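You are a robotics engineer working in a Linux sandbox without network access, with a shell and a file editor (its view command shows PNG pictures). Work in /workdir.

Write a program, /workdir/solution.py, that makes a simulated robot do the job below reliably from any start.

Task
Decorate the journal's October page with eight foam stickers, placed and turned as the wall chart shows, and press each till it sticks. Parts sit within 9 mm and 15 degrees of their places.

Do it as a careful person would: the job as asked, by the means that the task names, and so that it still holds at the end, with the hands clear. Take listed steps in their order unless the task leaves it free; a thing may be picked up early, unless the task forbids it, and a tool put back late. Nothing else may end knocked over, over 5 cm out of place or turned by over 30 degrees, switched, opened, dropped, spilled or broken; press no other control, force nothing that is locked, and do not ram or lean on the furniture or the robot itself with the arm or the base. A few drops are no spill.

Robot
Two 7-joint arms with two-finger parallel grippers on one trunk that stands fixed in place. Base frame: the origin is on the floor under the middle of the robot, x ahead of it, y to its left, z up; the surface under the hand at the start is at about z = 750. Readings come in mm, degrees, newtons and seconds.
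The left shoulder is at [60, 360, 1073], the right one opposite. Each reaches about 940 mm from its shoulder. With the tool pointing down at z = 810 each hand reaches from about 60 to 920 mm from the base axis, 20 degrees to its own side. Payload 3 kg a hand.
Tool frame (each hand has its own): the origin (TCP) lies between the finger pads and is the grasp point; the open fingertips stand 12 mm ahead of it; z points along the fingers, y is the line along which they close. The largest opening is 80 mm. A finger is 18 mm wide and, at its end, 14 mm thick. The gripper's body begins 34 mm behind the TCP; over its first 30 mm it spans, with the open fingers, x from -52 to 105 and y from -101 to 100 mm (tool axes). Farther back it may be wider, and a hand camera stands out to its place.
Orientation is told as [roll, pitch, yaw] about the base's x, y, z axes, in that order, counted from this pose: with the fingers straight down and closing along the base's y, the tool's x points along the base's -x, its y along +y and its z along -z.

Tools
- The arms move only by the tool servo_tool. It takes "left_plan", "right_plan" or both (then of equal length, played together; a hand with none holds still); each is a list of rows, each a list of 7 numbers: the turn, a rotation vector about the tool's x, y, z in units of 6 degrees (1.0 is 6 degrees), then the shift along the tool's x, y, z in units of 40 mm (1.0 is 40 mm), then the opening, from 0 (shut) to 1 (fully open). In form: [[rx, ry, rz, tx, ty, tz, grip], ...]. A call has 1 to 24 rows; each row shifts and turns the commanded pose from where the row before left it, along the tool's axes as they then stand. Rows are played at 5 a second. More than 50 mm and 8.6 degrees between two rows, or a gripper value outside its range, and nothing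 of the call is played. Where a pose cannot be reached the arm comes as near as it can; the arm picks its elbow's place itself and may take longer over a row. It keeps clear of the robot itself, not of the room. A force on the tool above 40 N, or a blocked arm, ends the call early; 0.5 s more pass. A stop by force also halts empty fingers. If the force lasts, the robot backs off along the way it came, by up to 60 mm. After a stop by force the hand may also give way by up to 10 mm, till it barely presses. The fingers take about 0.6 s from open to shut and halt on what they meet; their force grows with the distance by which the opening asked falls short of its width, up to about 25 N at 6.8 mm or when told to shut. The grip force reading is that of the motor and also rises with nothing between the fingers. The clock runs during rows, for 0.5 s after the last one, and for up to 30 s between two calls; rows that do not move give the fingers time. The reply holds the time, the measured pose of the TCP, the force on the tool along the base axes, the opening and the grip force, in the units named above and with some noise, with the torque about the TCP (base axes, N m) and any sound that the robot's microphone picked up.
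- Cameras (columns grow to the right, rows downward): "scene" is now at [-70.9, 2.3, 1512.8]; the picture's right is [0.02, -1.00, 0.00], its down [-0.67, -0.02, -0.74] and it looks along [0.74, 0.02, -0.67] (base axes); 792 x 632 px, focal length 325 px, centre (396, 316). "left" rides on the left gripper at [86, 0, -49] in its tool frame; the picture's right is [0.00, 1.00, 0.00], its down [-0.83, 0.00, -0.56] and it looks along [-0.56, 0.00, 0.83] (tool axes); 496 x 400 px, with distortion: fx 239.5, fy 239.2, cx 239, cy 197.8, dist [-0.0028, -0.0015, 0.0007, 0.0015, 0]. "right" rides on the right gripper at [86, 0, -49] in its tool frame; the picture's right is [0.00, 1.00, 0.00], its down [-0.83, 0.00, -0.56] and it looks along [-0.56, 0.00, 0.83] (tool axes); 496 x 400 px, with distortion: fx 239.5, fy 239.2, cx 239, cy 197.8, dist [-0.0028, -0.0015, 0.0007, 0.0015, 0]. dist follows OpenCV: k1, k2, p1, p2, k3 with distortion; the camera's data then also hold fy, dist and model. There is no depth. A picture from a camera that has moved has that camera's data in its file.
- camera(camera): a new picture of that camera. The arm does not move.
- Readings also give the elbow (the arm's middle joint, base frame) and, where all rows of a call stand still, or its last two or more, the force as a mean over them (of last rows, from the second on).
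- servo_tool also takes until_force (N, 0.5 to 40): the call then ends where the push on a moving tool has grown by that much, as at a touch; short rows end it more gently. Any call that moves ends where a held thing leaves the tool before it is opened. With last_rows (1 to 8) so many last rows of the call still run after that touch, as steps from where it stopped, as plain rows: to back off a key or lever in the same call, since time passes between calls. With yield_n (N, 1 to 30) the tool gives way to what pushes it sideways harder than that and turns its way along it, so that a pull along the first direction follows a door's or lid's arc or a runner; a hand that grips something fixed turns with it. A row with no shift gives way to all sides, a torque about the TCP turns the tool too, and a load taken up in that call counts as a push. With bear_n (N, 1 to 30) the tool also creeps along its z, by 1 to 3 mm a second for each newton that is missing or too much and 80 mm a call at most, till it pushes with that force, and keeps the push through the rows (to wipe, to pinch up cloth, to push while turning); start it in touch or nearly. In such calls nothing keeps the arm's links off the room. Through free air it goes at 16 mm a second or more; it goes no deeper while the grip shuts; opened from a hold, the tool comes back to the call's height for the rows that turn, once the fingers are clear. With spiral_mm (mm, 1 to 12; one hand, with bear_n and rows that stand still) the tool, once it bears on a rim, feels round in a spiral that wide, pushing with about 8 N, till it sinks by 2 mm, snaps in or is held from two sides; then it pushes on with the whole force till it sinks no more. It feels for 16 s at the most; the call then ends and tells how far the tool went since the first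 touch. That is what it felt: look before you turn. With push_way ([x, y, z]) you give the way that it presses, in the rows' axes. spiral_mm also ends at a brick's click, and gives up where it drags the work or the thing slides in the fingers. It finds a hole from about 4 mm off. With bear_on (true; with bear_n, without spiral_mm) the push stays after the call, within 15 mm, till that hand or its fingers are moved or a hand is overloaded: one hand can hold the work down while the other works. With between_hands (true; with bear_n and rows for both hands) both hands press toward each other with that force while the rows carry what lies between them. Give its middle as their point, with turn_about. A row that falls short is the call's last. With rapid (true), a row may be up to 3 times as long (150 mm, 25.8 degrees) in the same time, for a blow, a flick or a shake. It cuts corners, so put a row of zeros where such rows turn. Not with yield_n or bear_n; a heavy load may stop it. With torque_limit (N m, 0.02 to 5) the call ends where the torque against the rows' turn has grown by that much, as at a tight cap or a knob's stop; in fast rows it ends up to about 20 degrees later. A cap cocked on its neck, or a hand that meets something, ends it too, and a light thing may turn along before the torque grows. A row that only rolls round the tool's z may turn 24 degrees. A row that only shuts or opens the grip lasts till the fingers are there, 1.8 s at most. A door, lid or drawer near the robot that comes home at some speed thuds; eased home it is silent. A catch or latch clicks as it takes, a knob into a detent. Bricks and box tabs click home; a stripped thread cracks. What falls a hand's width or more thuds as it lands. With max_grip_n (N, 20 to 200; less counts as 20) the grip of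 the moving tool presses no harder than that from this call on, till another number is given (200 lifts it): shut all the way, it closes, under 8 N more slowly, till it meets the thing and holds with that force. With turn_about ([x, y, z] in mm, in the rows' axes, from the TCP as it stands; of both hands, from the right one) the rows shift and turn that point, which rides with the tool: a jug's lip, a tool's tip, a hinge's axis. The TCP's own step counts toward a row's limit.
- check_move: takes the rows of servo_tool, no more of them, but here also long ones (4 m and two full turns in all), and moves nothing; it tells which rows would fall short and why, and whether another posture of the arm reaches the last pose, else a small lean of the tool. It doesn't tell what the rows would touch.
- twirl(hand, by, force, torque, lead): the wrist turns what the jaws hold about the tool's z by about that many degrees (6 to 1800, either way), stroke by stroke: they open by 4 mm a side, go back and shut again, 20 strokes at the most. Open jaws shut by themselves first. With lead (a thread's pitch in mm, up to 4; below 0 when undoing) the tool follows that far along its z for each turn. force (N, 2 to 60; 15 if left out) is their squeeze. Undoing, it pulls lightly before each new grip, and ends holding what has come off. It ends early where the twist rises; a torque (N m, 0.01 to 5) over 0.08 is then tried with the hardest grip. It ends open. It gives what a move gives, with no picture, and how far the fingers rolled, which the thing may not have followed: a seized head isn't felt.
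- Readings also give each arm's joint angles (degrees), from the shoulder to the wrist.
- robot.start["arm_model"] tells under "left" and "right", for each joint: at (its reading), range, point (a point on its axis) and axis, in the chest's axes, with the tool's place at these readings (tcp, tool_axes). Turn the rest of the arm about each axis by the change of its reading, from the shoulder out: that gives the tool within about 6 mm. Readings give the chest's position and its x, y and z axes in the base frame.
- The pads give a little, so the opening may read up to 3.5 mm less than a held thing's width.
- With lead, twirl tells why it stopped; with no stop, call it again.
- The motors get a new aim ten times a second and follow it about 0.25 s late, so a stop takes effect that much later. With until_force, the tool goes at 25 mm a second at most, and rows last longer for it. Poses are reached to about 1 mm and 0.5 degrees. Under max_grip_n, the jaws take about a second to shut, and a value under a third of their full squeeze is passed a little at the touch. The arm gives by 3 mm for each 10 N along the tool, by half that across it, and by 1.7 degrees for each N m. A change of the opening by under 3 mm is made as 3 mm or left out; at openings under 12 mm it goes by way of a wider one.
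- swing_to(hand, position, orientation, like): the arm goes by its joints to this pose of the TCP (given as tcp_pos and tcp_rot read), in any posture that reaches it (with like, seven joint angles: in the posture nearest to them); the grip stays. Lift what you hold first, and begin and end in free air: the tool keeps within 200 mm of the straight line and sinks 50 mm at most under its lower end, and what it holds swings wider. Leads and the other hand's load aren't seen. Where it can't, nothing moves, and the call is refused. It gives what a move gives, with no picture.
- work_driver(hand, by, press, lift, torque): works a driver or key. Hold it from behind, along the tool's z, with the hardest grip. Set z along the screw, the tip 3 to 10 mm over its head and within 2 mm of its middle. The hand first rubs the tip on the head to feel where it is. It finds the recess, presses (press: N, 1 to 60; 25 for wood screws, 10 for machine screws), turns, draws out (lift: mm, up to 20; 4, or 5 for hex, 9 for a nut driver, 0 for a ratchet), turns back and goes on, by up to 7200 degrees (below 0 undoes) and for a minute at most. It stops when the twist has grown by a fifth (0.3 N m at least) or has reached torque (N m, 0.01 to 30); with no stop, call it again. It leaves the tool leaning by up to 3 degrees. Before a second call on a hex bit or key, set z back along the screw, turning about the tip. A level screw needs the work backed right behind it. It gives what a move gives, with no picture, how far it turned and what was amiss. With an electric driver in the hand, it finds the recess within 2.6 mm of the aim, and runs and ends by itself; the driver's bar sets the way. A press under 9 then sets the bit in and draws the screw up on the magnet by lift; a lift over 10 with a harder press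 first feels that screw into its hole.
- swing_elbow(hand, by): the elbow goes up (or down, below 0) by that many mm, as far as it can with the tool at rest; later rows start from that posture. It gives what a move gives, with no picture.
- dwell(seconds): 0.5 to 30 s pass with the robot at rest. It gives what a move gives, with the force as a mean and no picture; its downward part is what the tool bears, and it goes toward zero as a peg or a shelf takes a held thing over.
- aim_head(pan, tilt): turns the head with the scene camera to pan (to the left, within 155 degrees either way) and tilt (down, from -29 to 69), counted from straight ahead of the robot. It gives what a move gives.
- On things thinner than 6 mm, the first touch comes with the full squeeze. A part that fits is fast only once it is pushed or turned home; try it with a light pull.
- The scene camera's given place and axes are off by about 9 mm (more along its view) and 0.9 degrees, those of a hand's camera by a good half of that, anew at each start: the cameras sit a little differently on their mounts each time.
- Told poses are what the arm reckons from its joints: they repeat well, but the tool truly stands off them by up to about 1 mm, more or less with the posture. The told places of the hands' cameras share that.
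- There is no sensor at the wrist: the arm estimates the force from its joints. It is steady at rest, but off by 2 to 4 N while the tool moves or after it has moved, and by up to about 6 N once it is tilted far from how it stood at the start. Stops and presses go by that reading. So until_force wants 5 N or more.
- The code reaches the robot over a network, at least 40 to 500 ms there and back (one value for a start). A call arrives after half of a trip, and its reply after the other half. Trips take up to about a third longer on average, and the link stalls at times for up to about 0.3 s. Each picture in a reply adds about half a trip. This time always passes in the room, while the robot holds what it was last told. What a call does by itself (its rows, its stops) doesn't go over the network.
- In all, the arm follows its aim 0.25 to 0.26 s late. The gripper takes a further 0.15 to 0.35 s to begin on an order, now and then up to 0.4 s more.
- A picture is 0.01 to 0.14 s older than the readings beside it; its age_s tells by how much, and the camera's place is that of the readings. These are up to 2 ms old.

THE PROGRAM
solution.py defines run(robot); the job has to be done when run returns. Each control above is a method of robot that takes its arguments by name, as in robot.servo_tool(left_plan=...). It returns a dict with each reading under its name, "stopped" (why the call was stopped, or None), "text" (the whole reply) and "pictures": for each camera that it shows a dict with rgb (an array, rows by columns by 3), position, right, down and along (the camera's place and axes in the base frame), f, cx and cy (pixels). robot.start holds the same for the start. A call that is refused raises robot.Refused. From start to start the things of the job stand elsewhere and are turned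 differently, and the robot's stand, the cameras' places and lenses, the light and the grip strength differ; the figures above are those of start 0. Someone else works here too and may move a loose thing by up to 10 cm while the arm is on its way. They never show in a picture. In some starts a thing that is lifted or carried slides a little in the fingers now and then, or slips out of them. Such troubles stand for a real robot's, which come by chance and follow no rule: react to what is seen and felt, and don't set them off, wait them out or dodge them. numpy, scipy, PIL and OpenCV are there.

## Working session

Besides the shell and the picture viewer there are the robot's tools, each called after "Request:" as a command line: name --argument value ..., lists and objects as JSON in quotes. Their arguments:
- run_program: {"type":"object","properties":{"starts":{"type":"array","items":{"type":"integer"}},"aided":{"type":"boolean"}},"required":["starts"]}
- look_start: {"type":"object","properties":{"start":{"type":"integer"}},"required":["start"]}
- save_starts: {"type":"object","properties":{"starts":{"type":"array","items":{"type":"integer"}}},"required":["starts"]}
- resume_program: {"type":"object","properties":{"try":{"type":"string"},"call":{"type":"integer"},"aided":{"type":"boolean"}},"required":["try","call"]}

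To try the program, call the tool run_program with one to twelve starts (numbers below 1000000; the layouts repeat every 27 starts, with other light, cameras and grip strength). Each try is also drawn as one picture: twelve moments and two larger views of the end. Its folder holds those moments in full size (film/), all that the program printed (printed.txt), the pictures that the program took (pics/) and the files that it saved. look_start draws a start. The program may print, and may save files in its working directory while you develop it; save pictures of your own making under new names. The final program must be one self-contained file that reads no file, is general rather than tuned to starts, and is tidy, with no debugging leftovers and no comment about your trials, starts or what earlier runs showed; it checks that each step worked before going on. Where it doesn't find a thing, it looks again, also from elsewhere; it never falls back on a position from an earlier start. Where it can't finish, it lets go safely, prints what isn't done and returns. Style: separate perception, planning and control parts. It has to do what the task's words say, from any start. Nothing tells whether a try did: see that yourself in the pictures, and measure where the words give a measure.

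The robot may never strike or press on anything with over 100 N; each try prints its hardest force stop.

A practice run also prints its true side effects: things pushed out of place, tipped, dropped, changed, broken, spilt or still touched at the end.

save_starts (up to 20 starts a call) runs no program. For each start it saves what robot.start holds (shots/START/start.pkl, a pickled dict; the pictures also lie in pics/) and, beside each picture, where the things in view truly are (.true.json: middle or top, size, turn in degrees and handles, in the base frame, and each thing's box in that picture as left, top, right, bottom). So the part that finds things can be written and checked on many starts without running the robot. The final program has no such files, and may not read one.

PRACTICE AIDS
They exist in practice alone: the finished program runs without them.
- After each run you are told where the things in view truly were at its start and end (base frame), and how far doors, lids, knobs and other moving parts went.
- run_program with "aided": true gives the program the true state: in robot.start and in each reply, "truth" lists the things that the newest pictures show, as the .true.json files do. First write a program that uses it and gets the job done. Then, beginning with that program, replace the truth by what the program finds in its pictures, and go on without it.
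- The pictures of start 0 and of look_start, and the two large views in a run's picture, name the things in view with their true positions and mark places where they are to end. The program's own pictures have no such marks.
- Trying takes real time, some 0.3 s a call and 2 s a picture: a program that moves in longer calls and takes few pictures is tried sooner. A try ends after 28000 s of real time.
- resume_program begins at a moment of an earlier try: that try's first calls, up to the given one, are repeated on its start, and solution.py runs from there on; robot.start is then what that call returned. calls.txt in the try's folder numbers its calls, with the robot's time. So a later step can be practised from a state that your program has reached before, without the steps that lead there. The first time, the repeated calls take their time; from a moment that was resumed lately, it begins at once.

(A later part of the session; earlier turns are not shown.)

```bash
cd /workdir; wc -l parts/*.py dev/*.py; cat parts/p0*.py parts/p1*.py parts/p2*.py
```

```text
    45 parts/p0_head.py
   107 parts/p1_geometry.py
   138 parts/p2_view.py
   100 parts/p3_patterns.py
   131 parts/p4_chart.py
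    80 parts/p5_desk.py
   316 parts/p6_planning.py
   134 parts/p7_control.py
   490 parts/p8_job.py
    55 dev/base.py
     9 dev/crop.py
    22 dev/e1.py
    35 dev/e2.py
    44 dev/e3.py
    20 dev/e4.py
    22 dev/e5.py
    28 dev/e6.py
    43 dev/e7.py
    19 dev/geo.py
    18 dev/lib.py
    17 dev/mont.py
    37 dev/t_cal.py
    26 dev/t_cal2.py
    29 dev/t_cal3.py
    14 dev/t_chart.py
    59 dev/t_chart0.py
    14 dev/t_desk.py
    19 dev/t_lolly.py
    18 dev/t_match.py
    38 dev/t_plan.py
    17 dev/t_stereo.py
  2144 total
"""Decorate the journal's October page with foam stickers, as the wall chart shows.

The chart is read with a hand camera: it gives the look, outline and place of every sticker
and the lettering by which the page is recognised. Each sticker is then found, gripped by its
edges, laid on the page, measured, pressed, and nudged to see that it holds.

Lengths are in mm, angles in degrees, forces in N; places are in the base frame unless said
otherwise. The parts of this file: geometry, perception, planning, control, and the job.
"""

from dataclasses import dataclass
from functools import cached_property
from itertools import chain, product
from typing import NamedTuple

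import cv2
import numpy as np
from scipy import ndimage
from scipy.optimize import least_squares
from scipy.spatial import cKDTree
from scipy.spatial.transform import Rotation

HANDS = ("left", "right")
STICKER_COUNT = 8

# The things of the job.
TABLE_Z = 750.0
PAGE_SIZE = np.array([210.0, 140.0])   # from bottom to top, and across
PAGE_Z = TABLE_Z + 7.0                 # face of the page
RAIL_Z = TABLE_Z + 28.0                # top of the rack's rails
RACK_FLOOR_Z = TABLE_Z + 8.0
THICKNESS = 4.0                        # of a sticker
BORDER = 1.5                           # white rim of a sticker around what is seen of its print

# The gripper, in tool axes.
FULL_OPENING = 80.0
TIP_REACH = 12.0                       # fingertips ahead of the TCP
FINGER_HALF_WIDTH = 9.0
FINGER_THICKNESS = 14.0
CAMERA_AT = np.array([86.0, 0.0, -49.0])
CAMERA_SLANT = 34.0                    # between the camera's view and the fingers


class Failure(Exception):
    """A step could not be done; the text says why."""


# ---------------------------------------------------------------------------------------------
# Geometry
# ---------------------------------------------------------------------------------------------

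def wrapped(angle):
    return (angle + 180.0) % 360.0 - 180.0


def heading(angle):
    """Level unit vectors at these angles from the x axis."""
    return np.stack([np.cos(np.radians(angle)), np.sin(np.radians(angle))], -1)


def bearing(vector):
    return np.degrees(np.arctan2(vector[..., 1], vector[..., 0]))


def turned(points, angle):
    """Plane points turned about the origin; points and angles broadcast."""
    points = np.asarray(points, float)
    cos, sin = np.cos(np.radians(angle)), np.sin(np.radians(angle))
    x, y = points[..., 0], points[..., 1]
    return np.stack([cos * x - sin * y, sin * x + cos * y], -1)


def at_height(points, z):
    points = np.asarray(points, float)
    return np.concatenate([points, np.broadcast_to(z, points.shape[:-1])[..., None]], -1)


def unit(vectors):
    return vectors / np.maximum(np.linalg.norm(vectors, axis=-1, keepdims=True), 1e-9)


def grid(xs, ys):
    """All pairs of the two, indexed [x, y]."""
    return np.stack(np.meshgrid(xs, ys, indexing="ij"), -1)


def disc(diameter):
    return cv2.getStructuringElement(cv2.MORPH_ELLIPSE, (int(diameter) | 1,) * 2)


class Place(NamedTuple):
    """Where a flat, level thing lies: its middle, the height of its face, and its turn.

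    The thing's own x axis points to its top as the chart shows it, its y axis to its left.
    """
    x: float
    y: float
    z: float
    turn: float

    @property
    def xy(self):
        return np.array([self.x, self.y])

    def outward(self, points):
        """Plane points in the thing's own axes -> in the axes that the place is given in."""
        return self.xy + turned(points, self.turn)

    def inward(self, points):
        return turned(np.asarray(points) - self.xy, -self.turn)

    def carrying(self, other):
        """The place of a thing that is given relative to this one."""
        return Place(*self.outward(other.xy), self.z + other.z, self.turn + other.turn)

    def relative_to(self, frame):
        return Place(*frame.inward(self.xy), self.z - frame.z, wrapped(self.turn - frame.turn))

    def offset_from(self, other):
        """Level distance and difference in turn."""
        return np.linalg.norm(self.xy - other.xy), abs(wrapped(self.turn - other.turn))


# A hand's pose is an array [x, y, z, yaw, tilt]: the TCP, the turn about the vertical, and the
# lean about the closing axis, which so stays level. A positive tilt raises the hand's camera.

def tool_axes(poses):
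    """Matrices whose columns are the tool's x, y and z axes."""
    yaw, tilt = np.radians(poses[..., 3]), np.radians(poses[..., 4])
    cos_y, sin_y, cos_t, sin_t = np.cos(yaw), np.sin(yaw), np.cos(tilt), np.sin(tilt)
    return np.stack([np.stack([-cos_y * cos_t, -sin_y * cos_t, sin_t], -1),
                     np.stack([-sin_y, cos_y, 0 * yaw], -1),
                     np.stack([-cos_y * sin_t, -sin_y * sin_t, -cos_t], -1)], -1)


def hand_place(pose):
    """The level frame that rides with a hand: its y axis is the closing axis."""
    return Place(*pose[:4])


def raised(pose, by):
    return pose + [0.0, 0.0, by, 0.0, 0.0]


def tip_depth(tilt):
    """How far the fingers' lowest edge lies under the TCP."""
    tilt = np.radians(np.abs(tilt))
    return TIP_REACH * np.cos(tilt) + FINGER_HALF_WIDTH * np.sin(tilt)


def box_corners(low, high):
    return np.array(list(product(*zip(low, high))), float)


# ---------------------------------------------------------------------------------------------
# Perception: pictures
# ---------------------------------------------------------------------------------------------

class View:
    """A picture of a hand camera, with the pose of the tool that it was taken from."""

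    def __init__(self, picture, tcp, axes, opening, mount):
        """mount: how the camera sits off its told place; a shift in tool axes, and a roll."""
        self.picture, self.tcp, self.axes, self.opening = picture, tcp, axes, opening
        self.rgb = np.asarray(picture["rgb"], np.float32)
        self.lens = np.array([[picture["f"], 0, picture["cx"]],
                              [0, picture.get("fy", picture["f"]), picture["cy"]], [0, 0, 1]])
        self.distortion = np.array(picture.get("dist", np.zeros(5)), float)
        self.eye = np.asarray(picture["position"], float) + axes @ mount[:3]
        told = unit(np.array([picture["right"], picture["down"], picture["along"]], float))
        self.camera_axes = Rotation.from_euler("z", mount[3], degrees=True).as_matrix() @ told

    def with_mount(self, mount):
        return View(self.picture, self.tcp, self.axes, self.opening, mount)

    def from_tool(self, points):
        return self.tcp + points @ self.axes.T

    def pixels(self, points):
        """Column and row of base-frame points; far outside for what lies beside or behind."""
        local = (points - self.eye) @ self.camera_axes.T
        depth = np.maximum(local[..., 2], 0.3 * np.linalg.norm(local, axis=-1))
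        x, y = local[..., 0] / depth, local[..., 1] / depth
        k1, k2, p1, p2, k3 = self.distortion
        r2 = np.minimum(x * x + y * y, 2.0)
        gain = 1 + r2 * (k1 + r2 * (k2 + r2 * k3))
        x, y = (x * gain + 2 * p1 * x * y + p2 * (r2 + 2 * x * x),
                y * gain + 2 * p2 * x * y + p1 * (r2 + 2 * y * y))
        pixels = np.stack([x, y], -1) * np.diag(self.lens)[:2] + self.lens[:2, 2]
        return np.where(local[..., 2:] > 0, pixels, -1e4)

    def rays(self, pixels):
        """Base-frame directions of pixels, of length 1 along the camera's view."""
        flat = cv2.undistortPoints(np.asarray(pixels, float).reshape(-1, 1, 2), self.lens,
                                   self.distortion)
        return at_height(flat[:, 0], 1.0) @ self.camera_axes

    def on_level(self, pixels, z):
        rays = self.rays(pixels)
        return (self.eye + rays * (z - self.eye[2]) / np.minimum(rays[:, 2:], -1e-3))[:, :2]

    def sample(self, layer, points):
        """Values of a layer of the picture at a two-dimensional array of base-frame points."""
        return cv2.remap(layer, self.pixels(points).astype(np.float32), None, cv2.INTER_LINEAR)

    @cached_property
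    def free(self):
        """1 where the hand's own fingers don't hide the scene."""
        free = np.ones(self.rgb.shape[:2], np.float32)
        inner = self.opening / 2
        pad = box_corners((-9.5, inner - 0.5, -11), (9.5, inner + 15, TIP_REACH + 0.5))
        shank = np.r_[box_corners((-9.5, inner + 3, -8), (9.5, inner + 17, -8)),
                      box_corners((-11, inner - 1, -40), (11, inner + 27, -40))]
        for side, part in product((-1, 1), (pad, shank)):
            corners = self.pixels(self.from_tool(part * [1, side, 1]))
            cv2.fillConvexPoly(free, cv2.convexHull(np.round(corners).astype(np.int32)), 0.0)
        return free

    @cached_property
    def logs(self):
        """Logarithms of red, green and blue: shade and colour cast only add to them."""
        return np.log(cv2.GaussianBlur(self.rgb, (0, 0), 0.6) + 10.0)

    @cached_property
    def colour(self):
        """Red against green, yellow against blue, and brightness."""
        mix = np.float32([[1.0, -1.0, 0.0], [0.5, 0.5, -1.0], [0.2, 0.2, 0.2]])
        return self.logs @ mix.T

    @cached_property
    def ink(self):
        """How much darker than their surroundings thin strokes are."""
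        ink = cv2.morphologyEx(self.logs[..., :2].mean(2), cv2.MORPH_BLACKHAT, disc(11))
        return cv2.GaussianBlur(ink, (0, 0), 0.7)


def edge_position(profile):
    """Where a profile that starts bright and ends dark crosses its middle level."""
    level = (profile[:2].mean() + profile[-2:].mean()) / 2
    index = max(int(np.argmax(profile < level)), 1)
    return index - (level - profile[index]) / max(profile[index - 1] - profile[index], 1e-6)


def pad_marks(view, side):
    """Column of a black pad's innermost bump and row of its front edge, or None.

    The fingers must be open and seen against something light.
    """
    grey = cv2.GaussianBlur(view.rgb.mean(2), (0, 0), 0.6)
    middle = view.pixels(view.from_tool(np.array([0.0, side * (view.opening / 2 + 3), 2.0])))
    left, top = np.round(middle - 55).astype(int)
    window = grey[max(top, 0):top + 110, max(left, 0):left + 110]
    black, light = np.percentile(window, [4, 70])
    dark = (window < black + 0.3 * (light - black)).astype(np.uint8)
    count, labels, stats, _ = cv2.connectedComponentsWithStats(
        cv2.morphologyEx(dark, cv2.MORPH_OPEN, disc(7)))
    if light < 2 * black or count < 2:
        return None
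    rows, columns = np.nonzero(labels == 1 + np.argmax(stats[1:, cv2.CC_STAT_AREA]))
    rows, columns = rows + max(top, 0), columns + max(left, 0)
    if not 1000 < len(rows) < 5000:
        return None
    inner = side * np.min(side * columns)
    bump_row = int(np.median(rows[columns == inner]))
    across = grey[bump_row - 2:bump_row + 3, inner + side * np.arange(-6, 5)].mean(0)
    front = rows.min()
    front_column = int(np.median(columns[rows <= front + 2]))
    along = grey[front - 6:front + 6, front_column - 4:front_column + 5].mean(1)
    return inner + side * (edge_position(across) - 6), front - 6 + edge_position(along)


PAD_BUMP = np.array([-6.0, -1.2, 4.0])     # tool axes; y counts from the half opening
PAD_FRONT = np.array([9.0, 5.0, 9.7])


def measure_mount(view):
    """How the camera truly sits on the hand, from where it sees the two pads; or None."""
    marks = {side: pad_marks(view, side) for side in (-1, 1)}
    if None in marks.values():
        return None

    def misfit(mount):
        trial, errors = view.with_mount(mount), []
        for side, seen in marks.items():
            points = (np.array([PAD_BUMP, PAD_FRONT]) + [0, view.opening / 2, 0]) * [1, side, 1]
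            errors.extend(np.diag(trial.pixels(view.from_tool(points))) - seen)
        return errors

    mount = least_squares(misfit, np.zeros(4)).x
    return mount if np.linalg.norm(mount[:3]) < 16 and abs(mount[3]) < 3 else None
```

```bash
cd /workdir; cat parts/p3*.py parts/p4*.py parts/p5*.py
```

```text
# ---------------------------------------------------------------------------------------------
# Perception: finding known flat pictures
# ---------------------------------------------------------------------------------------------

FINE = 2    # pixels per mm of the patterns cut from the chart


class Sighting(NamedTuple):
    place: Place
    score: float    # correlation with the pattern; 1 is a perfect match


def standardised(values):
    values = values - values.mean(0)
    return values.ravel() / max(np.linalg.norm(values), 1e-9)


class Pattern:
    """A flat picture of known size, cut from the chart, that can be looked for in views."""

    def __init__(self, layer, sheet, mask, middle, least_score):
        """layer: name of the views' layer that sheet is from; middle: in pixels of sheet."""
        self.layer, self.least_score = layer, least_score
        self.sheet, self.mask, self.middle = np.atleast_3d(sheet), mask.astype(np.float32), middle
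        self.points = (np.argwhere(mask) - middle) / FINE
        self.values = self.sheet[mask]
        self.radius = int(np.linalg.norm(self.points, axis=1).max()) + 2

    def stencil(self, turn):
        """The pattern so turned, at one pixel per mm: its mask and its standardised values."""
        span = np.arange(-self.radius, self.radius + 1)
        source = (self.middle + FINE * turned(grid(span, span), -turn))[..., ::-1]
        source = source.astype(np.float32)
        mask = cv2.remap(self.mask, source, None, cv2.INTER_LINEAR) > 0.5
        soft = cv2.GaussianBlur(self.sheet, (0, 0), FINE)
        values = np.atleast_3d(cv2.remap(soft, source, None, cv2.INTER_LINEAR))
        values[mask] = standardised(values[mask]).reshape(-1, values.shape[2])
        return mask.astype(np.float32), values * mask[..., None]

    def search(self, view, around, reach, turn_range=180.0, squash=1.0):
        """The best sighting within reach of a place and at its height, or None."""
        span = np.arange(-int(reach) - self.radius, int(reach) + self.radius + 1)
        points = at_height(around.xy + grid(span, span), around.z)
        seen = view.sample(view.free, points) > 0.99
        if seen.sum() < 0.5 * len(self.points) / FINE ** 2:
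            return None
        plan = np.atleast_3d(view.sample(getattr(view, self.layer), points))
        plan = (plan - np.median(plan[seen], 0)) * seen[..., None]
        plan = np.atleast_3d(cv2.GaussianBlur(plan, (0, 0), 0.8))
        channels, power = cv2.split(plan), np.sum(plan ** 2, 2)
        floor = 0.1 * self.values.var(0).sum()
        step = min(12.0, 200.0 / self.radius)
        peaks = []
        for turn in around.turn + step * np.arange(-(turn_range // step), turn_range // step + 1):
            mask, values = self.stencil(turn)
            area = mask.sum()
            sums = sum(cv2.matchTemplate(channel, mask, cv2.TM_CCORR) ** 2 for channel in channels)
            spread = cv2.matchTemplate(power, mask, cv2.TM_CCORR) - sums / area
            score = (cv2.matchTemplate(plan, values, cv2.TM_CCORR)
                     / np.sqrt(np.maximum(spread, floor * area)))
            best = np.unravel_index(np.argmax(score), score.shape)
            peaks.append((score[best], Place(*(around.xy + best - int(reach)), around.z, turn)))
        peaks.sort(key=lambda peak: -peak[0])
        fits = [self.refine([view], place, squash=squash) for _, place in peaks[:3]]
        best = max(fits, key=lambda fit: fit.score)
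        return best if best.score >= self.least_score else None

    def spread_out(self, place, view, squash):
        """The pattern's points at a place, narrowed along the viewing hand's closing axis."""
        points = turned(self.points[::2], place.turn)
        closing = view.axes[:2, 1]
        points = points + np.outer(points @ closing, closing) * (squash - 1.0)
        return at_height(place.xy + points, place.z)[None]

    def refine(self, views, place, free_height=False, squash=1.0):
        """Fit the place so that the pattern agrees best with all the views."""
        shown = [view.sample(view.free, self.spread_out(place, view, squash))[0] > 0.99
                 for view in views]
        if min(part.mean() for part in shown) < 0.6:
            return Sighting(place, 0.0)
        wanted = np.concatenate([standardised(self.values[::2][part]) for part in shown])

        def observed(guess):
            return np.concatenate([standardised(view.sample(
                getattr(view, self.layer), self.spread_out(Place(*guess), view, squash))[0][part])
                for view, part in zip(views, shown)])

        steps = np.diag([0.4, 0.4, 0.4, 30.0 / self.radius])
        steps = steps if free_height else steps[[0, 1, 3]]
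        guess = np.array(place, float)
        for _ in range(20):
            slopes = np.stack([observed(guess + s) - observed(guess - s) for s in steps], 1) / 2
            change = np.linalg.lstsq(slopes, wanted - observed(guess), rcond=None)[0]
            guess += np.clip(change, -3, 3) @ steps
            if np.abs(change).max() < 0.03:
                break
        guess[3] = wrapped(guess[3])
        return Sighting(Place(*guess), float(observed(guess) @ wanted) / len(views))


# ---------------------------------------------------------------------------------------------
# Perception: the wall chart
# ---------------------------------------------------------------------------------------------

FRAME_MARGIN = 1.0    # from the page's edge to the middle of the line drawn around it


@dataclass(eq=False)
class Sticker:
    name: str
    pattern: Pattern
    outline: np.ndarray     # closely spaced points of its convex outline, in its own axes
    goal: Place             # relative to the page


def sharpened_corners(corners, ink):
    """Corners of a four-sided frame, from lines fitted along the middle of its strokes."""
    lines, offsets = [], np.arange(-5, 5.01, 0.25)
    for start, end in zip(corners, np.roll(corners, -1, 0)):
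        normal = turned(unit(end - start), 90)
        along = start + np.linspace(0.08, 0.92, 40)[:, None] * (end - start)
        across = (along[:, None] + offsets[:, None] * normal).astype(np.float32)
        depth = cv2.remap(ink, across, None, cv2.INTER_LINEAR)
        weight = np.maximum(depth - 0.5 * depth.max(1, keepdims=True), 1e-9)
        stroke = along + np.outer(weight @ offsets / weight.sum(1), normal)
        dx, dy, x, y = cv2.fitLine(np.float32(stroke), cv2.DIST_HUBER, 0.3, 0.01, 0.01).ravel()
        lines.append(np.cross([x, y, 1], [x + dx, y + dy, 1]))
    crossings = np.cross(np.roll(lines, 1, 0), lines)
    return crossings[:, :2] / crossings[:, 2:]


def find_chart_frame(view):
    """Pixels of the corners of the page-shaped frame on the wall ahead, or None.

    Their order: bottom right, top right, top left, bottom left.
    """
    for level in (0.2, 0.14, 0.1, 0.07, 0.05):
        blank = (view.ink < level).astype(np.uint8)
        for contour in cv2.findContours(blank, cv2.RETR_LIST, cv2.CHAIN_APPROX_SIMPLE)[0]:
            hull = cv2.convexHull(contour)
            if not max(2500, 0.85 * cv2.contourArea(hull)) < cv2.contourArea(contour) < 1e5:
                continue
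            corners = cv2.approxPolyDP(hull, 0.03 * cv2.arcLength(hull, True), True)[:, 0]
            if len(corners) != 4:
                continue
            corners = sharpened_corners(corners.astype(float), view.ink)
            rays = view.rays(corners)
            on_wall = rays[:, [2, 1]] / rays[:, :1]
            order = np.argsort(bearing(on_wall - on_wall.mean(0)))
            sides = np.linalg.norm(on_wall[order] - np.roll(on_wall[order], -1, 0), axis=1)
            if abs(sides[::2].sum() / sides[1::2].sum() - PAGE_SIZE[0] / PAGE_SIZE[1]) < 0.12:
                return corners[order]
    return None


def triangulate(views, pixels):
    """The points that several views show at these pixels."""
    directions = unit(np.array([view.rays(seen) for view, seen in zip(views, pixels)]))
    across = np.eye(3) - directions[..., None] * directions[..., None, :]
    eyes = np.array([view.eye for view in views])[:, None, :, None]
    return np.linalg.solve(across.sum(0), (across @ eyes).sum(0))[..., 0]


def flattened(layer, corners):
    """What lies within the chart's frame, indexed by the page's own x and y."""
    rows, columns = (PAGE_SIZE * FINE).astype(int)
    low, high = -FRAME_MARGIN * FINE - 0.5, (PAGE_SIZE + FRAME_MARGIN) * FINE - 0.5
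    target = np.float32([[low, low], [low, high[0]], [high[1], high[0]], [high[1], low]])
    warp = cv2.getPerspectiveTransform(np.float32(corners), target)
    return cv2.warpPerspective(layer, warp, (columns, rows), flags=cv2.INTER_CUBIC)


def printed_area(colour, ink):
    """Where the flattened chart differs from its bare, unevenly lit paper."""
    colour = cv2.GaussianBlur(colour, (0, 0), 0.5 * FINE)
    inside = np.zeros(ink.shape, bool)
    inside[3 * FINE:-3 * FINE, 3 * FINE:-3 * FINE] = True
    tint = np.linalg.norm(colour[..., :2] - np.median(colour[..., :2], (0, 1)), axis=2)
    bold = ((tint > 0.15) | (ink > 0.2)).astype(np.uint8)
    bare = np.float32(inside & (cv2.dilate(bold, disc(6 * FINE)) == 0))
    weight = cv2.GaussianBlur(bare, (0, 0), 5 * FINE)[..., None] + 1e-12
    paper = cv2.GaussianBlur(colour * bare[..., None], (0, 0), 5 * FINE) / weight
    contrast = np.linalg.norm(colour - paper, axis=2)
    nearby = cv2.dilate(contrast, disc(3 * FINE))
    return inside & (contrast > np.maximum(0.075, 0.4 * np.minimum(nearby, 0.6)))


def convex_outline(points, margin):
    """Points about half a mm apart on the convex hull of some points, grown by a margin."""
    ring = margin * heading(np.arange(0.0, 360.0, 15.0))
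    hull = cv2.convexHull(np.float32(points))[:, 0]
    hull = cv2.convexHull(np.float32(hull[:, None] + ring).reshape(-1, 2))[:, 0]
    loop = np.r_[hull, hull[:1]]
    run = np.r_[0, np.cumsum(np.linalg.norm(np.diff(loop, axis=0), axis=1))]
    stations = np.arange(0, run[-1], 0.5)
    return np.stack([np.interp(stations, run, loop[:, axis]) for axis in (0, 1)], 1)


def read_chart(view, corners):
    """The stickers, in reading order, and the page's lettering; None if they don't show well."""
    colour, ink = flattened(view.colour, corners), flattened(view.ink, corners)
    page_middle = (np.array(ink.shape) - 1) / 2
    printed = printed_area(colour, ink)
    joined = cv2.morphologyEx(printed.astype(np.uint8), cv2.MORPH_CLOSE, disc(2.5 * FINE))
    shapes, count = ndimage.label(joined, np.ones((3, 3)))
    lettering, found = np.zeros(ink.shape, np.uint8), []
    for shape in (shapes == label for label in range(1, count + 1)):
        if ndimage.distance_transform_edt(shape).max() > 5 * FINE:
            found.append(ndimage.binary_fill_holes(shape))
        elif shape.sum() > 15 * FINE ** 2:
            lettering |= shape
    if len(found) != STICKER_COUNT or not lettering.any():
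        return None
    stickers = []
    for shape in found:
        near = cv2.dilate(shape.astype(np.uint8), disc(8 * FINE)) > 0
        shape |= printed & near & (lettering == 0)
        middle = np.argwhere(shape).mean(0)
        mask = cv2.dilate(shape.astype(np.uint8), disc(2 * FINE)) > 0
        goal = Place(*(middle - page_middle) / FINE, THICKNESS, 0.0)
        down, across = PAGE_SIZE / 2 - goal.xy
        stickers.append(Sticker(
            f"the sticker for {across:.0f} mm from the page's left and {down:.0f} mm from its top",
            Pattern("colour", colour, mask, middle, least_score=0.7),
            convex_outline((np.argwhere(shape) - middle) / FINE, BORDER), goal))
    stickers.sort(key=lambda sticker: -sticker.goal.x - 0.3 * sticker.goal.y)
    beside_stickers = cv2.dilate(np.uint8(np.any(found, 0)), disc(8 * FINE)) > 0
    mask = (cv2.dilate(lettering, disc(7 * FINE)) > 0) & ~beside_stickers
    return stickers, Pattern("ink", ink, mask, page_middle, least_score=0.6)


# ---------------------------------------------------------------------------------------------
# Perception: the desk
# ---------------------------------------------------------------------------------------------

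def stereo_points(views):
    """Points of the scene that the first view and its close neighbours agree upon."""
    def detail(view):
        surroundings = cv2.GaussianBlur(view.colour, (0, 0), 4.0)
        return view.colour - surroundings * np.float32([0.5, 0.5, 0.8])

    main, others = views[0], views[1:]
    size = main.rgb.shape[1::-1]
    reference, layers = detail(main), [np.dstack([detail(view), view.free]) for view in others]
    anchors = np.float32(size) * np.float32([[0.2, 0.2], [0.8, 0.2], [0.8, 0.7], [0.2, 0.7]])
    levels = main.eye[2] - 1 / np.linspace(1 / (main.eye[2] - TABLE_Z + 30), 1 / 150.0, 80)
    costs = []
    for z in levels:
        on_level, misfits = at_height(main.on_level(anchors, z), z), []
        for view, layer in zip(others, layers):
            warp = cv2.getPerspectiveTransform(np.float32(view.pixels(on_level)), anchors)
            warped = cv2.warpPerspective(layer, warp, size)
            misfit = np.minimum(np.abs(warped[..., :3] - reference).sum(2), 0.4)
            misfits.append(cv2.GaussianBlur(np.where(warped[..., 3] > 0.99, misfit, 0.4), (0, 0), 2))
        costs.append(np.sort(misfits, 0)[:3].mean(0))
    costs = np.array(costs)
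    best = costs.argmin(0)
    elsewhere = np.abs(np.arange(len(levels))[:, None, None] - best) > 3
    sure = costs.min(0) < 0.75 * np.where(elsewhere, costs, np.inf).min(0)
    sure &= (main.free > 0) & (ndimage.median_filter(best, 5) == best)
    rows, columns = np.nonzero(cv2.morphologyEx(np.uint8(sure), cv2.MORPH_OPEN, disc(3)))
    heights = levels[best[rows, columns]]
    return at_height(main.on_level(np.c_[columns, rows], heights[:, None]), heights)


class Obstacles:
    """What stands on the desk, as a field of distances to it."""

    CELL = 4.0
    CORNER = np.array([280.0, -640.0, TABLE_Z])
    SHAPE = (200, 330, 66)

    def __init__(self, points):
        points = points[points[:, 2] > TABLE_Z + 23]
        if len(points):
            points = points[cKDTree(points).query_ball_point(points, 10, return_length=True) >= 25]
        cells = np.round((points - self.CORNER) / self.CELL).astype(int)[:, :2]
        inside = np.all((cells >= 0) & (cells < self.SHAPE[:2]), 1)
        heights = np.full(self.SHAPE[:2], TABLE_Z, np.float32)
        np.maximum.at(heights, tuple(cells[inside].T), points[inside, 2])
        heights = cv2.morphologyEx(heights, cv2.MORPH_CLOSE, disc(9))
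        # A bunch of thin tall things counts as one block: some of them may not have shown.
        tall = heights > TABLE_Z + 75
        bunches, count = ndimage.label(cv2.dilate(np.uint8(tall), disc(9)))
        for bunch in ((bunches == label) & tall for label in range(1, count + 1)):
            hull = cv2.convexHull(np.int32(np.argwhere(bunch)[:, ::-1]))
            cv2.fillConvexPoly(heights, hull, float(heights[bunch].max()))
        self.heights = heights
        levels = TABLE_Z + self.CELL * np.arange(self.SHAPE[2])
        free = levels > heights[..., None]
        self.field = np.float32(ndimage.distance_transform_edt(free) - 0.5) * self.CELL

    def gap(self, points):
        cells = np.moveaxis((points - self.CORNER) / self.CELL, -1, 0)
        return ndimage.map_coordinates(self.field, cells, order=1, mode="nearest")


def green_patches(view):
    """Middles of rack-sized green areas on the desk, the largest first."""
    cell = 4.0
    ahead = view.on_level([view.lens[:2, 2]], RACK_FLOOR_Z)[0]
    plane = ahead + grid(np.arange(-300, 300, cell), np.arange(-400, 400, cell))
    points = at_height(plane, RACK_FLOOR_Z)
    seen = view.sample(view.free, points) > 0.99
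    redness = view.sample(view.colour, points)[..., 0]
    green = np.uint8(seen & (redness < np.median(redness[seen]) - 0.3))
    labels, count = ndimage.label(cv2.morphologyEx(green, cv2.MORPH_CLOSE, disc(11)))
    patches = sorted((plane[labels == label] for label in range(1, count + 1)), key=len)[::-1]
    return [(patch.min(0) + patch.max(0)) / 2 for patch in patches if len(patch) * cell ** 2 > 5000]
```

```bash
cd /workdir; cat parts/p6*.py parts/p7*.py
```

```text
# ---------------------------------------------------------------------------------------------
# Planning: what the arms can reach and where they fit
# ---------------------------------------------------------------------------------------------

SHOULDER = {"left": np.array([60.0, 360.0, 1073.0]), "right": np.array([60.0, -360.0, 1073.0])}
PARKED = {"left": np.array([430.0, 520.0, 1020.0, 0.0, 0.0]),
          "right": np.array([430.0, -520.0, 1020.0, 0.0, 0.0])}
MIDDLE_TWIST = {"left": -45.0, "right": 45.0}   # of the last joint's range, from the arm's plane
MOST_TWIST = 152.0
UPPER_ARM, FOREARM, FOREARM_KINK = 326.6, 392.8, 12.1
WRIST_HEIGHT, WRIST_OFFSET = 207.0, 88.0
MOST_STRETCH = 712.0                            # from shoulder to wrist
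TILTS = (0.0, 8.0, -8.0, 14.0, -14.0, 20.0, -20.0, 25.0, -25.0)
CARRY_Z = RAIL_Z + 55.0


def box_surface(low, high):
    spans = [np.linspace(a, b, int(np.ceil((b - a) / 16.0)) + 1) for a, b in zip(low, high)]
    points = np.array(list(product(*spans)))
    return points[np.any((points == low) | (points == high), 1)]


# The hand's surface in tool axes: body, side box, camera and its stalk, flange, button housing.
HAND_POINTS = np.concatenate([
    box_surface((-23, -102, -108), (23, 102, -34)),
    box_surface((-52, -16, -80), (-28, 16, -45)),
    box_surface((74, -22, -84), (106, 22, -52)),
    box_surface((28, -5, -92), (76, 5, -78)),
    *(at_height(45.0 * heading(np.arange(0.0, 360.0, 20.0)), z) for z in (-105, -125, -145, -165)),
    box_surface((-36, -90, -160), (36, -45, -110)),
])
FINGER_POINTS = box_surface((-22, -54, -34), (22, 54, TIP_REACH + 3))   # with what they may hold


def subdivided(waypoints, most_mm, most_degrees):
    """Poses along straight legs between waypoints, the first left out."""
    poses = []
    for start, end in zip(waypoints, waypoints[1:]):
        count = max(np.linalg.norm((end - start)[:3]) / most_mm,
                    np.linalg.norm((end - start)[3:]) / most_degrees, 1)
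        poses.extend(np.linspace(start, end, int(np.ceil(count)) + 1)[1:])
    return np.array(poses)


def twist_of(hand, poses):
    return poses[..., 3] - bearing(poses[..., :2] - SHOULDER[hand][:2]) - MIDDLE_TWIST[hand]


def within_twist(hand, poses):
    """The same poses, with whole turns added to their yaw as the last joint needs them."""
    twist = twist_of(hand, poses)
    return poses + (wrapped(twist) - twist)[..., None] * [0, 0, 0, 1, 0]


def posture(hand, poses):
    """With the elbow up: the wrist's place, the forearm's direction, and the wrist's bend."""
    pointing = tool_axes(poses)[..., 2]
    above = poses[:, :3] - WRIST_HEIGHT * pointing
    forearm = level = unit((above - SHOULDER[hand]) * [1, 1, 0])
    for _ in range(3):
        ahead = forearm + 0.5 * level
        ahead = unit(ahead - np.sum(ahead * pointing, 1, keepdims=True) * pointing)
        wrist = above - WRIST_OFFSET * ahead
        span = wrist - SHOULDER[hand]
        stretch = np.linalg.norm(span, axis=1)
        cosine = (FOREARM ** 2 + stretch ** 2 - UPPER_ARM ** 2) / (2 * FOREARM * stretch)
        dip = (np.arccos(np.clip(cosine, -1, 1)) - np.arcsin(span[:, 2] / stretch)
               + np.radians(FOREARM_KINK))
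        level = unit(span * [1, 1, 0])
        forearm = level * np.cos(dip)[:, None] - np.outer(np.sin(dip), [0, 0, 1])
    return wrist, forearm, np.degrees(np.arcsin(np.sum(forearm * ahead, 1)))


def reach_costs(hand, poses):
    """0 for poses that are comfortably reached, infinite for those that aren't reached."""
    wrist, _, bend = posture(hand, poses)
    stretch = np.linalg.norm(wrist - SHOULDER[hand], axis=1)
    twist = np.abs(twist_of(hand, poses))
    cost = (np.maximum(stretch - MOST_STRETCH + 22, 0) / 15) ** 2 + (np.maximum(15 - bend, 0) / 15) ** 2
    cost += (np.maximum(twist - MOST_TWIST + 15, 0) / 15) ** 2
    reached = (stretch < MOST_STRETCH) & (stretch > 300) & (bend > -12) & (twist < MOST_TWIST)
    return np.where(reached, cost, np.inf)


def clearances(hand, poses, obstacles, points=HAND_POINTS):
    """Least distance of hand, wrist and forearm from what stands on the desk."""
    axes = tool_axes(poses)
    surface = poses[:, None, :3] + points @ axes.transpose(0, 2, 1)
    wrist, forearm, _ = posture(hand, poses)
    balls = [(poses[:, :3] - WRIST_HEIGHT * axes[..., 2], 52), (wrist, 62),
             (wrist - 90 * forearm, 70), (wrist - 180 * forearm, 75)]
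    return np.min([obstacles.gap(surface).min(1)]
                  + [obstacles.gap(middle) - radius for middle, radius in balls], 0)


def pose_costs(hand, poses, obstacles, points=HAND_POINTS):
    cost = reach_costs(hand, poses)
    reached = np.isfinite(cost)
    gap = clearances(hand, poses[reached], obstacles, points)
    cost[reached] += np.where(gap > 2, (np.maximum(18 - gap, 0) / 8) ** 2, np.inf)
    return cost


def plan_route(hand, start, goal, obstacles):
    """Waypoints from one pose to another: up, then around what is tall or else over it, down."""
    points = np.r_[HAND_POINTS, FINGER_POINTS]
    shifts = np.r_[[[0.0, 0.0]], *(r * heading(np.arange(0.0, 360.0, 45.0)) for r in (60, 130, 210))]
    shifts = np.pad(shifts, ((0, 0), (0, 3)))
    over_all = obstacles.heights.max() + 45.0
    for floor in (CARRY_Z, over_all):
        first, last = (raised(pose, max(floor - pose[2], 0.0)) for pose in (start, goal))
        needed = min(25.0, *clearances(hand, np.array([first, last]), obstacles, points) - 1.5)

        def passable(one, other):
            poses = subdivided([one, other], 15.0, 6.0)
            return (np.isfinite(reach_costs(hand, poses)[:-1]).all()
                    and clearances(hand, poses, obstacles, points).min() >= needed)

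        if passable(first, last):
            return [first, last, goal]
        exits = [pose for pose in first + shifts if passable(first, pose)]
        entries = [pose for pose in last + shifts if passable(pose, last)]
        routes = [[first, one, other, last, goal] for one, other in product(exits, entries)]
        routes.sort(key=lambda route: np.linalg.norm(np.diff(route, axis=0)[:, :3], axis=1).sum())
        for route in routes:
            if passable(route[1], route[2]):
                return route
    raise Failure(f"the {hand} arm has no free way")


def aimed_poses(target, distance, yaws, tilts):
    """Poses whose camera has the target at this distance, in the part that no finger hides."""
    poses = np.pad(grid(yaws, tilts).reshape(-1, 2), ((0, 0), (3, 0)))
    slant = np.radians(CAMERA_SLANT - 9.0 - poses[:, 4])
    sight = np.c_[heading(poses[:, 3]) * np.sin(slant)[:, None], -np.cos(slant)]
    poses[:, :3] = target - distance * sight - tool_axes(poses) @ CAMERA_AT
    return poses


def plan_view(hand, target, distance, obstacles, like, steadiness=0.3):
    """Cost and pose of a steep view of a point, turned not far from a given pose."""
    yaws = like[3] + np.arange(-180.0, 180.0, 15.0)
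    tilts = np.r_[like[4], np.arange(-15.0, 31.0, 10.0)]
    farther = np.array([1.0, 1.2, 1.45])
    poses = np.concatenate([aimed_poses(target, distance * by, yaws, tilts) for by in farther])
    poses = within_twist(hand, poses)
    cost = pose_costs(hand, poses, obstacles, np.r_[HAND_POINTS, FINGER_POINTS])
    cost += np.repeat(4.0 * (farther - 1), len(poses) // len(farther))
    cost += ((CAMERA_SLANT - 9.0 - poses[:, 4]) / 30) ** 2
    cost += steadiness * np.abs(poses[:, 3:] - like[3:]) @ [1 / 60, 1 / 20]
    cost[poses[:, 2] < target[2] + 60] = np.inf
    return cost.min(), poses[cost.argmin()]


# ---------------------------------------------------------------------------------------------
# Planning: how the fingers meet a sticker
# ---------------------------------------------------------------------------------------------

FINGER_PLAY = 2.5    # between a finger that comes down and the sticker beside it
SQUASH = 7.0         # by which the opening asked falls short of a gripped sticker's width

# A contact: the TCP's place and the hand's yaw in the sticker's axes, the hand's tilt, the
# opening it comes down with, the sticker's width between the pads, and the side it pushes to.
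CONTACT = np.dtype([(name, float) for name in
                    ("x", "y", "yaw", "tilt", "opening", "width", "side", "cost")])


def tip_span(tilt, height):
    """From where to where a finger reaches ahead of the TCP, up to a height over its lowest edge."""
    angle = np.radians(np.maximum(np.abs(tilt), 1e-3))
    edge = FINGER_HALF_WIDTH * np.cos(angle) - TIP_REACH * np.sin(angle)
    near = edge - np.minimum(height / np.tan(angle), 2 * FINGER_HALF_WIDTH * np.cos(angle))
    far = edge + height * np.tan(angle)
    return np.where(tilt >= 0, [near, far], [-far, -near])


def tilt_cost(tilt):
    return (tilt / (22.0 if tilt > 0 else 16.0)) ** 2


def flanks(outline, yaw):
    """Functions for how far a sticker reaches to the left and to the right of a hand's heading."""
    ahead, left = turned(outline, -yaw).T
    order = np.roll(np.arange(len(ahead)), -ahead.argmin())
    split = ahead[order].argmax()
    sides = sorted((order[:split + 1], order[:split - 1:-1]), key=lambda side: -left[side].mean())
    return [lambda at, side=side, sign=sign: np.interp(at, ahead[side], sign * left[side])
            for side, sign in zip(sides, (1, -1))]


def grip_contacts(sticker):
    """Edge grips all round a sticker; the cheaper, the less it can turn or be squeezed out."""
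    contacts, middles = [], np.arange(-6.0, 6.1, 1.5)[:, None]
    for yaw in np.arange(0.0, 360.0, 6.0):
        left, right = flanks(sticker.outline, yaw)
        for tilt in TILTS:
            pad = np.linspace(*tip_span(tilt, 2.5), 13)
            tcp = middles - pad.mean()
            stations, bearing_at, slopes, reaches, lengths = tcp + pad, [], [], [], []
            for flank in (left, right):
                reach = flank(stations)
                dent = np.maximum(reach - reach.max(1, keepdims=True) + 2.0, 0)
                share = dent / dent.sum(1, keepdims=True)
                bearing_at.append(np.sum(share * stations, 1))
                slopes.append(np.sum(share * (flank(stations + 1) - flank(stations - 1)) / 2, 1))
                reaches.append(reach.max(1))
                lengths.append(dent.mean(1) / 2.0 * np.ptp(pad))
            width = reaches[0] + reaches[1]
            skew = (bearing_at[0] - bearing_at[1]) / width
            slide = np.maximum(np.abs(slopes[0] + skew), np.abs(slopes[1] - skew))
            cost = ((slide / 0.2) ** 2 + (np.mean(bearing_at, 0) / 7) ** 2
                    + 1.0 - np.max(lengths, 0) / 24 - np.min(lengths, 0) / 36)
            best = cost.argmin()
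            aside = (reaches[0][best] - reaches[1][best]) / 2
            swept = tcp[best] + np.linspace(*tip_span(tilt, 4.5) + [-1.5, 1.5], 13)
            half = max(left(swept).max() - aside, right(swept).max() + aside)
            contacts.append((*turned([tcp[best, 0], aside], yaw), yaw, tilt, 2 * (half + FINGER_PLAY),
                             width[best], 0.0, cost[best] + tilt_cost(tilt)))
    return np.rec.array(contacts, CONTACT)


def press_contacts():
    """Ways to set the shut fingertips on a sticker's middle."""
    return np.rec.array(
        [(*turned([-tip_span(tilt, 0.5).mean(), 0.0], yaw), yaw, tilt, 0.0, 0.0, 0.0, tilt_cost(tilt))
         for yaw, tilt in product(np.arange(0.0, 360.0, 10.0), TILTS)], CONTACT)


def nudge_contacts(sticker):
    """Ways to set the shut fingers beside a sticker, so as to push it with a finger's back."""
    contacts = []
    for yaw in np.arange(0.0, 360.0, 15.0):
        for (side, flank), tilt in product(zip((-1, 1), flanks(sticker.outline, yaw)), TILTS):
            tcp = -tip_span(tilt, 2.0).mean()
            reach = flank(tcp + np.linspace(*tip_span(tilt, 4.5), 9))
            aside = -side * (reach.max() + FINGER_PLAY + FINGER_THICKNESS)
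            contacts.append((*turned([tcp, aside], yaw), yaw, tilt, 0.0, 0.0, side,
                             tilt_cost(tilt) + (np.ptp(reach) / 5) ** 2))
    return np.rec.array(contacts, CONTACT)


def contact_poses(hand, contacts, place):
    """Poses of these contacts, with the fingertips level with the sticker's underside."""
    xy = place.outward(np.stack([contacts.x, contacts.y], -1))
    z = place.z - THICKNESS + tip_depth(contacts.tilt)
    poses = np.stack([xy[..., 0], xy[..., 1], z, place.turn + contacts.yaw, contacts.tilt], -1)
    return within_twist(hand, poses)


def finger_costs(contacts, poses, place, clutter):
    """Cost of setting the fingertips down close to, or on, the tops of low things."""
    near = (np.linalg.norm(clutter[:, :2] - place.xy, axis=1) < 75) & (clutter[:, 2] > place.z - 2)
    if not near.any():
        return np.zeros(len(poses))
    ahead, left = np.moveaxis(turned(clutter[near, :2] - poses[:, None, :2], -poses[:, 3:4]), -1, 0)
    back, front = tip_span(contacts.tilt, 7.0)[..., None]
    inner = contacts.opening[:, None] / 2
    along = np.maximum(back - ahead, ahead - front)
    across = np.maximum(inner - np.abs(left), np.abs(left) - inner - FINGER_THICKNESS)
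    gap = np.maximum(along, across).min(1)
    return np.where(gap > 0.5, (np.maximum(4.5 - gap, 0) / 2) ** 2, 40.0 - 5.0 * gap)


def contact_costs(hand, contacts, place, obstacles, clutter):
    poses = contact_poses(hand, contacts, place)
    return pose_costs(hand, poses, obstacles) + finger_costs(contacts, poses, place, clutter)


class Choice(NamedTuple):
    cost: float
    hand: str
    contact: np.record


def cheapest(costs, contacts):
    """The best of the contacts, given their costs for each hand."""
    return min((Choice(cost.min(), hand, contacts[cost.argmin()]) for hand, cost in costs.items()),
               key=lambda choice: choice.cost)


RELAY_COST = 2.5


def plan_transfer(grips, penalties, source, goal, rests, obstacles, clutter):
    """The grip for a sticker's next move, and the place that the move ends at.

    Where no grip suits both ends, the sticker is first laid on one of the resting places.
    """
    def end_costs(place):
        return {hand: grips.cost + penalties[hand]
                + contact_costs(hand, grips, place, obstacles, clutter) for hand in HANDS}

    def leg(known, other_end, keep):
        choices = []
        for hand in HANDS:
            some = np.argsort(known[hand])[:keep]
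            cost = known[hand][some] + contact_costs(hand, grips[some], other_end, obstacles, clutter)
            choices.append(cheapest({hand: cost}, grips[some]))
        return min(choices, key=lambda choice: choice.cost)

    at_source, at_goal = end_costs(source), end_costs(goal)
    direct = leg(at_source, goal, len(grips))
    total, best = direct.cost, (direct, goal)
    least = RELAY_COST + sum(min(map(np.min, end.values())) for end in (at_source, at_goal))
    for rest in rests:
        if total <= least + 0.3:
            break
        first = leg(at_source, rest, 30)
        cost = RELAY_COST + first.cost + leg(at_goal, rest, 30).cost
        if cost < total:
            total, best = cost, (first, rest)
    if not np.isfinite(total):
        raise Failure("no grip on it is within reach and clear of other things")
    return best


# ---------------------------------------------------------------------------------------------
# Control
# ---------------------------------------------------------------------------------------------

ROWS_PER_CALL = 24
ROW_MM, ROW_DEGREES = 40.0, 6.0         # the units of a row
UPRIGHT = np.diag([-1.0, 1.0, -1.0])    # tool axes at zero roll, pitch and yaw
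DOWN = np.array([0.0, 0.0, -1.0])
GRIP_FORCE = 6.0
MOST_STIFFNESS = 2.8                    # N per mm, of the arm on foam


class Arm:
    """One arm with its gripper and camera."""

    def __init__(self, robot, hand):
        self.robot, self.hand = robot, hand
        self.mount = np.zeros(4)
        self.pose = np.zeros(5)
        self.note(robot.start)
        self.asked_opening = min(self.opening, FULL_OPENING)

    def note(self, reply):
        def reading(name):
            return reply[f"{self.hand}_{name}"]

        self.axes = Rotation.from_euler("xyz", reading("tcp_rot"), degrees=True).as_matrix() @ UPRIGHT
        yaw = self.pose[3] + wrapped(bearing(self.axes[:2, 1]) - 90.0 - self.pose[3])
        self.pose = np.r_[reading("tcp_pos"), yaw, np.degrees(np.arcsin(self.axes[2, 0]))]
        self.opening, self.squeeze = reading("grip_width"), reading("grasp_force")
        self.force = np.array(reply.get(f"{self.hand}_mean force", reading("wrist_force")))

    def play(self, steps, **options):
        """Play rows of [turn, shift] with the opening asked; returns why they stopped, or None."""
        for first in range(0, len(steps), ROWS_PER_CALL):
            rows = [[*map(float, step), self.asked_opening / FULL_OPENING]
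                    for step in steps[first:first + ROWS_PER_CALL]]
            try:
                reply = self.robot.servo_tool(**{f"{self.hand}_plan": rows}, **options)
            except self.robot.Refused as refusal:
                raise Failure(f"the {self.hand} arm refused a move: {refusal}") from refusal
            self.note(reply)
            if reply["stopped"]:
                return reply["stopped"]
        return None

    def steps_through(self, poses):
        points = np.r_[[self.pose[:3]], poses[:, :3]]
        axes = np.r_[[self.axes], tool_axes(poses)]
        back = axes[:-1].transpose(0, 2, 1)
        turns = Rotation.from_matrix(back @ axes[1:]).as_rotvec(degrees=True)
        shifts = (back @ np.diff(points, axis=0)[..., None])[..., 0]
        return np.c_[turns / ROW_DEGREES, shifts / ROW_MM]

    def follow(self, waypoints, pace=40.0):
        """Go through poses in free air, at so many mm a row, and come to rest at the last."""
        poses = subdivided([self.pose, *waypoints], pace, 7.0)
        legs = np.array_split(poses, -(-len(poses) // (ROWS_PER_CALL - 2)))
        for leg in legs:
            stop = self.play(np.r_[self.steps_through(leg), np.zeros((2, 6))])
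            if stop:
                raise Failure(f"the {self.hand} arm was stopped: {stop}")
        if np.linalg.norm(self.pose - poses[-1]) > 0.6:
            self.play(np.r_[self.steps_through(poses[-1:]), np.zeros((2, 6))])
        if np.linalg.norm(self.pose - poses[-1]) > 3.0:
            raise Failure(f"the {self.hand} arm falls short of a pose")

    def shift(self, by, pace, rest=2, **options):
        """Shift the arm's aim, also against a load; returns why it stopped, or None."""
        count = max(1, int(np.ceil(np.linalg.norm(by) / pace)))
        step = np.r_[np.zeros(3), self.axes.T @ by / count / ROW_MM]
        return self.play(np.r_[[step] * count, np.zeros((rest, 6))], **options)

    def rest(self, seconds):
        return self.play(np.zeros((max(2, round(5 * seconds)), 6)))

    def set_opening(self, opening):
        opening = float(np.clip(opening, 0.0, FULL_OPENING))
        if opening != self.asked_opening:
            self.asked_opening = opening
            self.rest(1.2)

    @property
    def holding(self):
        return self.squeeze > 2.5 and self.opening > 10.0

    def grip(self, width):
        """Close on foam of about this width, firmly but without squeezing it out."""
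        self.set_opening(width - SQUASH)
        for _ in range(3):
            if self.squeeze < GRIP_FORCE:
                self.set_opening(self.asked_opening - 3.2)
        return self.holding

    def feel_down(self, pose):
        """Lower the hand through a pose till it touches; the height of that touch, or None."""
        self.follow([raised(pose, 5.0)], pace=12.0)
        for _ in range(3):
            unloaded = self.force[2]
            depth = self.pose[2] - pose[2] + 3.0
            if not self.shift(DOWN * depth, 0.8, rest=0, until_force=6.0):
                return None
            if self.pose[2] < pose[2] + 1.5 or self.force[2] > unloaded + 1.0:
                break
        return self.pose[2]

    def set_down(self, pose):
        """Bring the fingertips to just above the surface that a pose has them on."""
        touch = self.feel_down(pose)
        level = pose[2] if touch is None else touch
        self.follow([np.r_[pose[:2], level + 0.6, pose[3:]]])
        return level - pose[2]

    def press_down(self, force, seconds):
        """From a light touch, press straight down; returns the force that was kept up."""
        self.shift(-DOWN * 1.5, 1.5)
        unloaded, depth = self.force[2], 0.0
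        for _ in range(6):
            missing = force - (self.force[2] - unloaded)
            if missing < 2.0:
                break
            depth += missing / MOST_STIFFNESS
            if self.shift(DOWN * missing / MOST_STIFFNESS, 1.5, rest=3):
                break
        self.rest(seconds)
        kept = self.force[2] - unloaded
        self.shift(-DOWN * (depth + 4.0), 3.0)
        return kept

    def look(self):
        picture = self.robot.camera(camera=self.hand)["pictures"][self.hand]
        return View(picture, self.pose[:3], self.axes, self.opening, self.mount)
```

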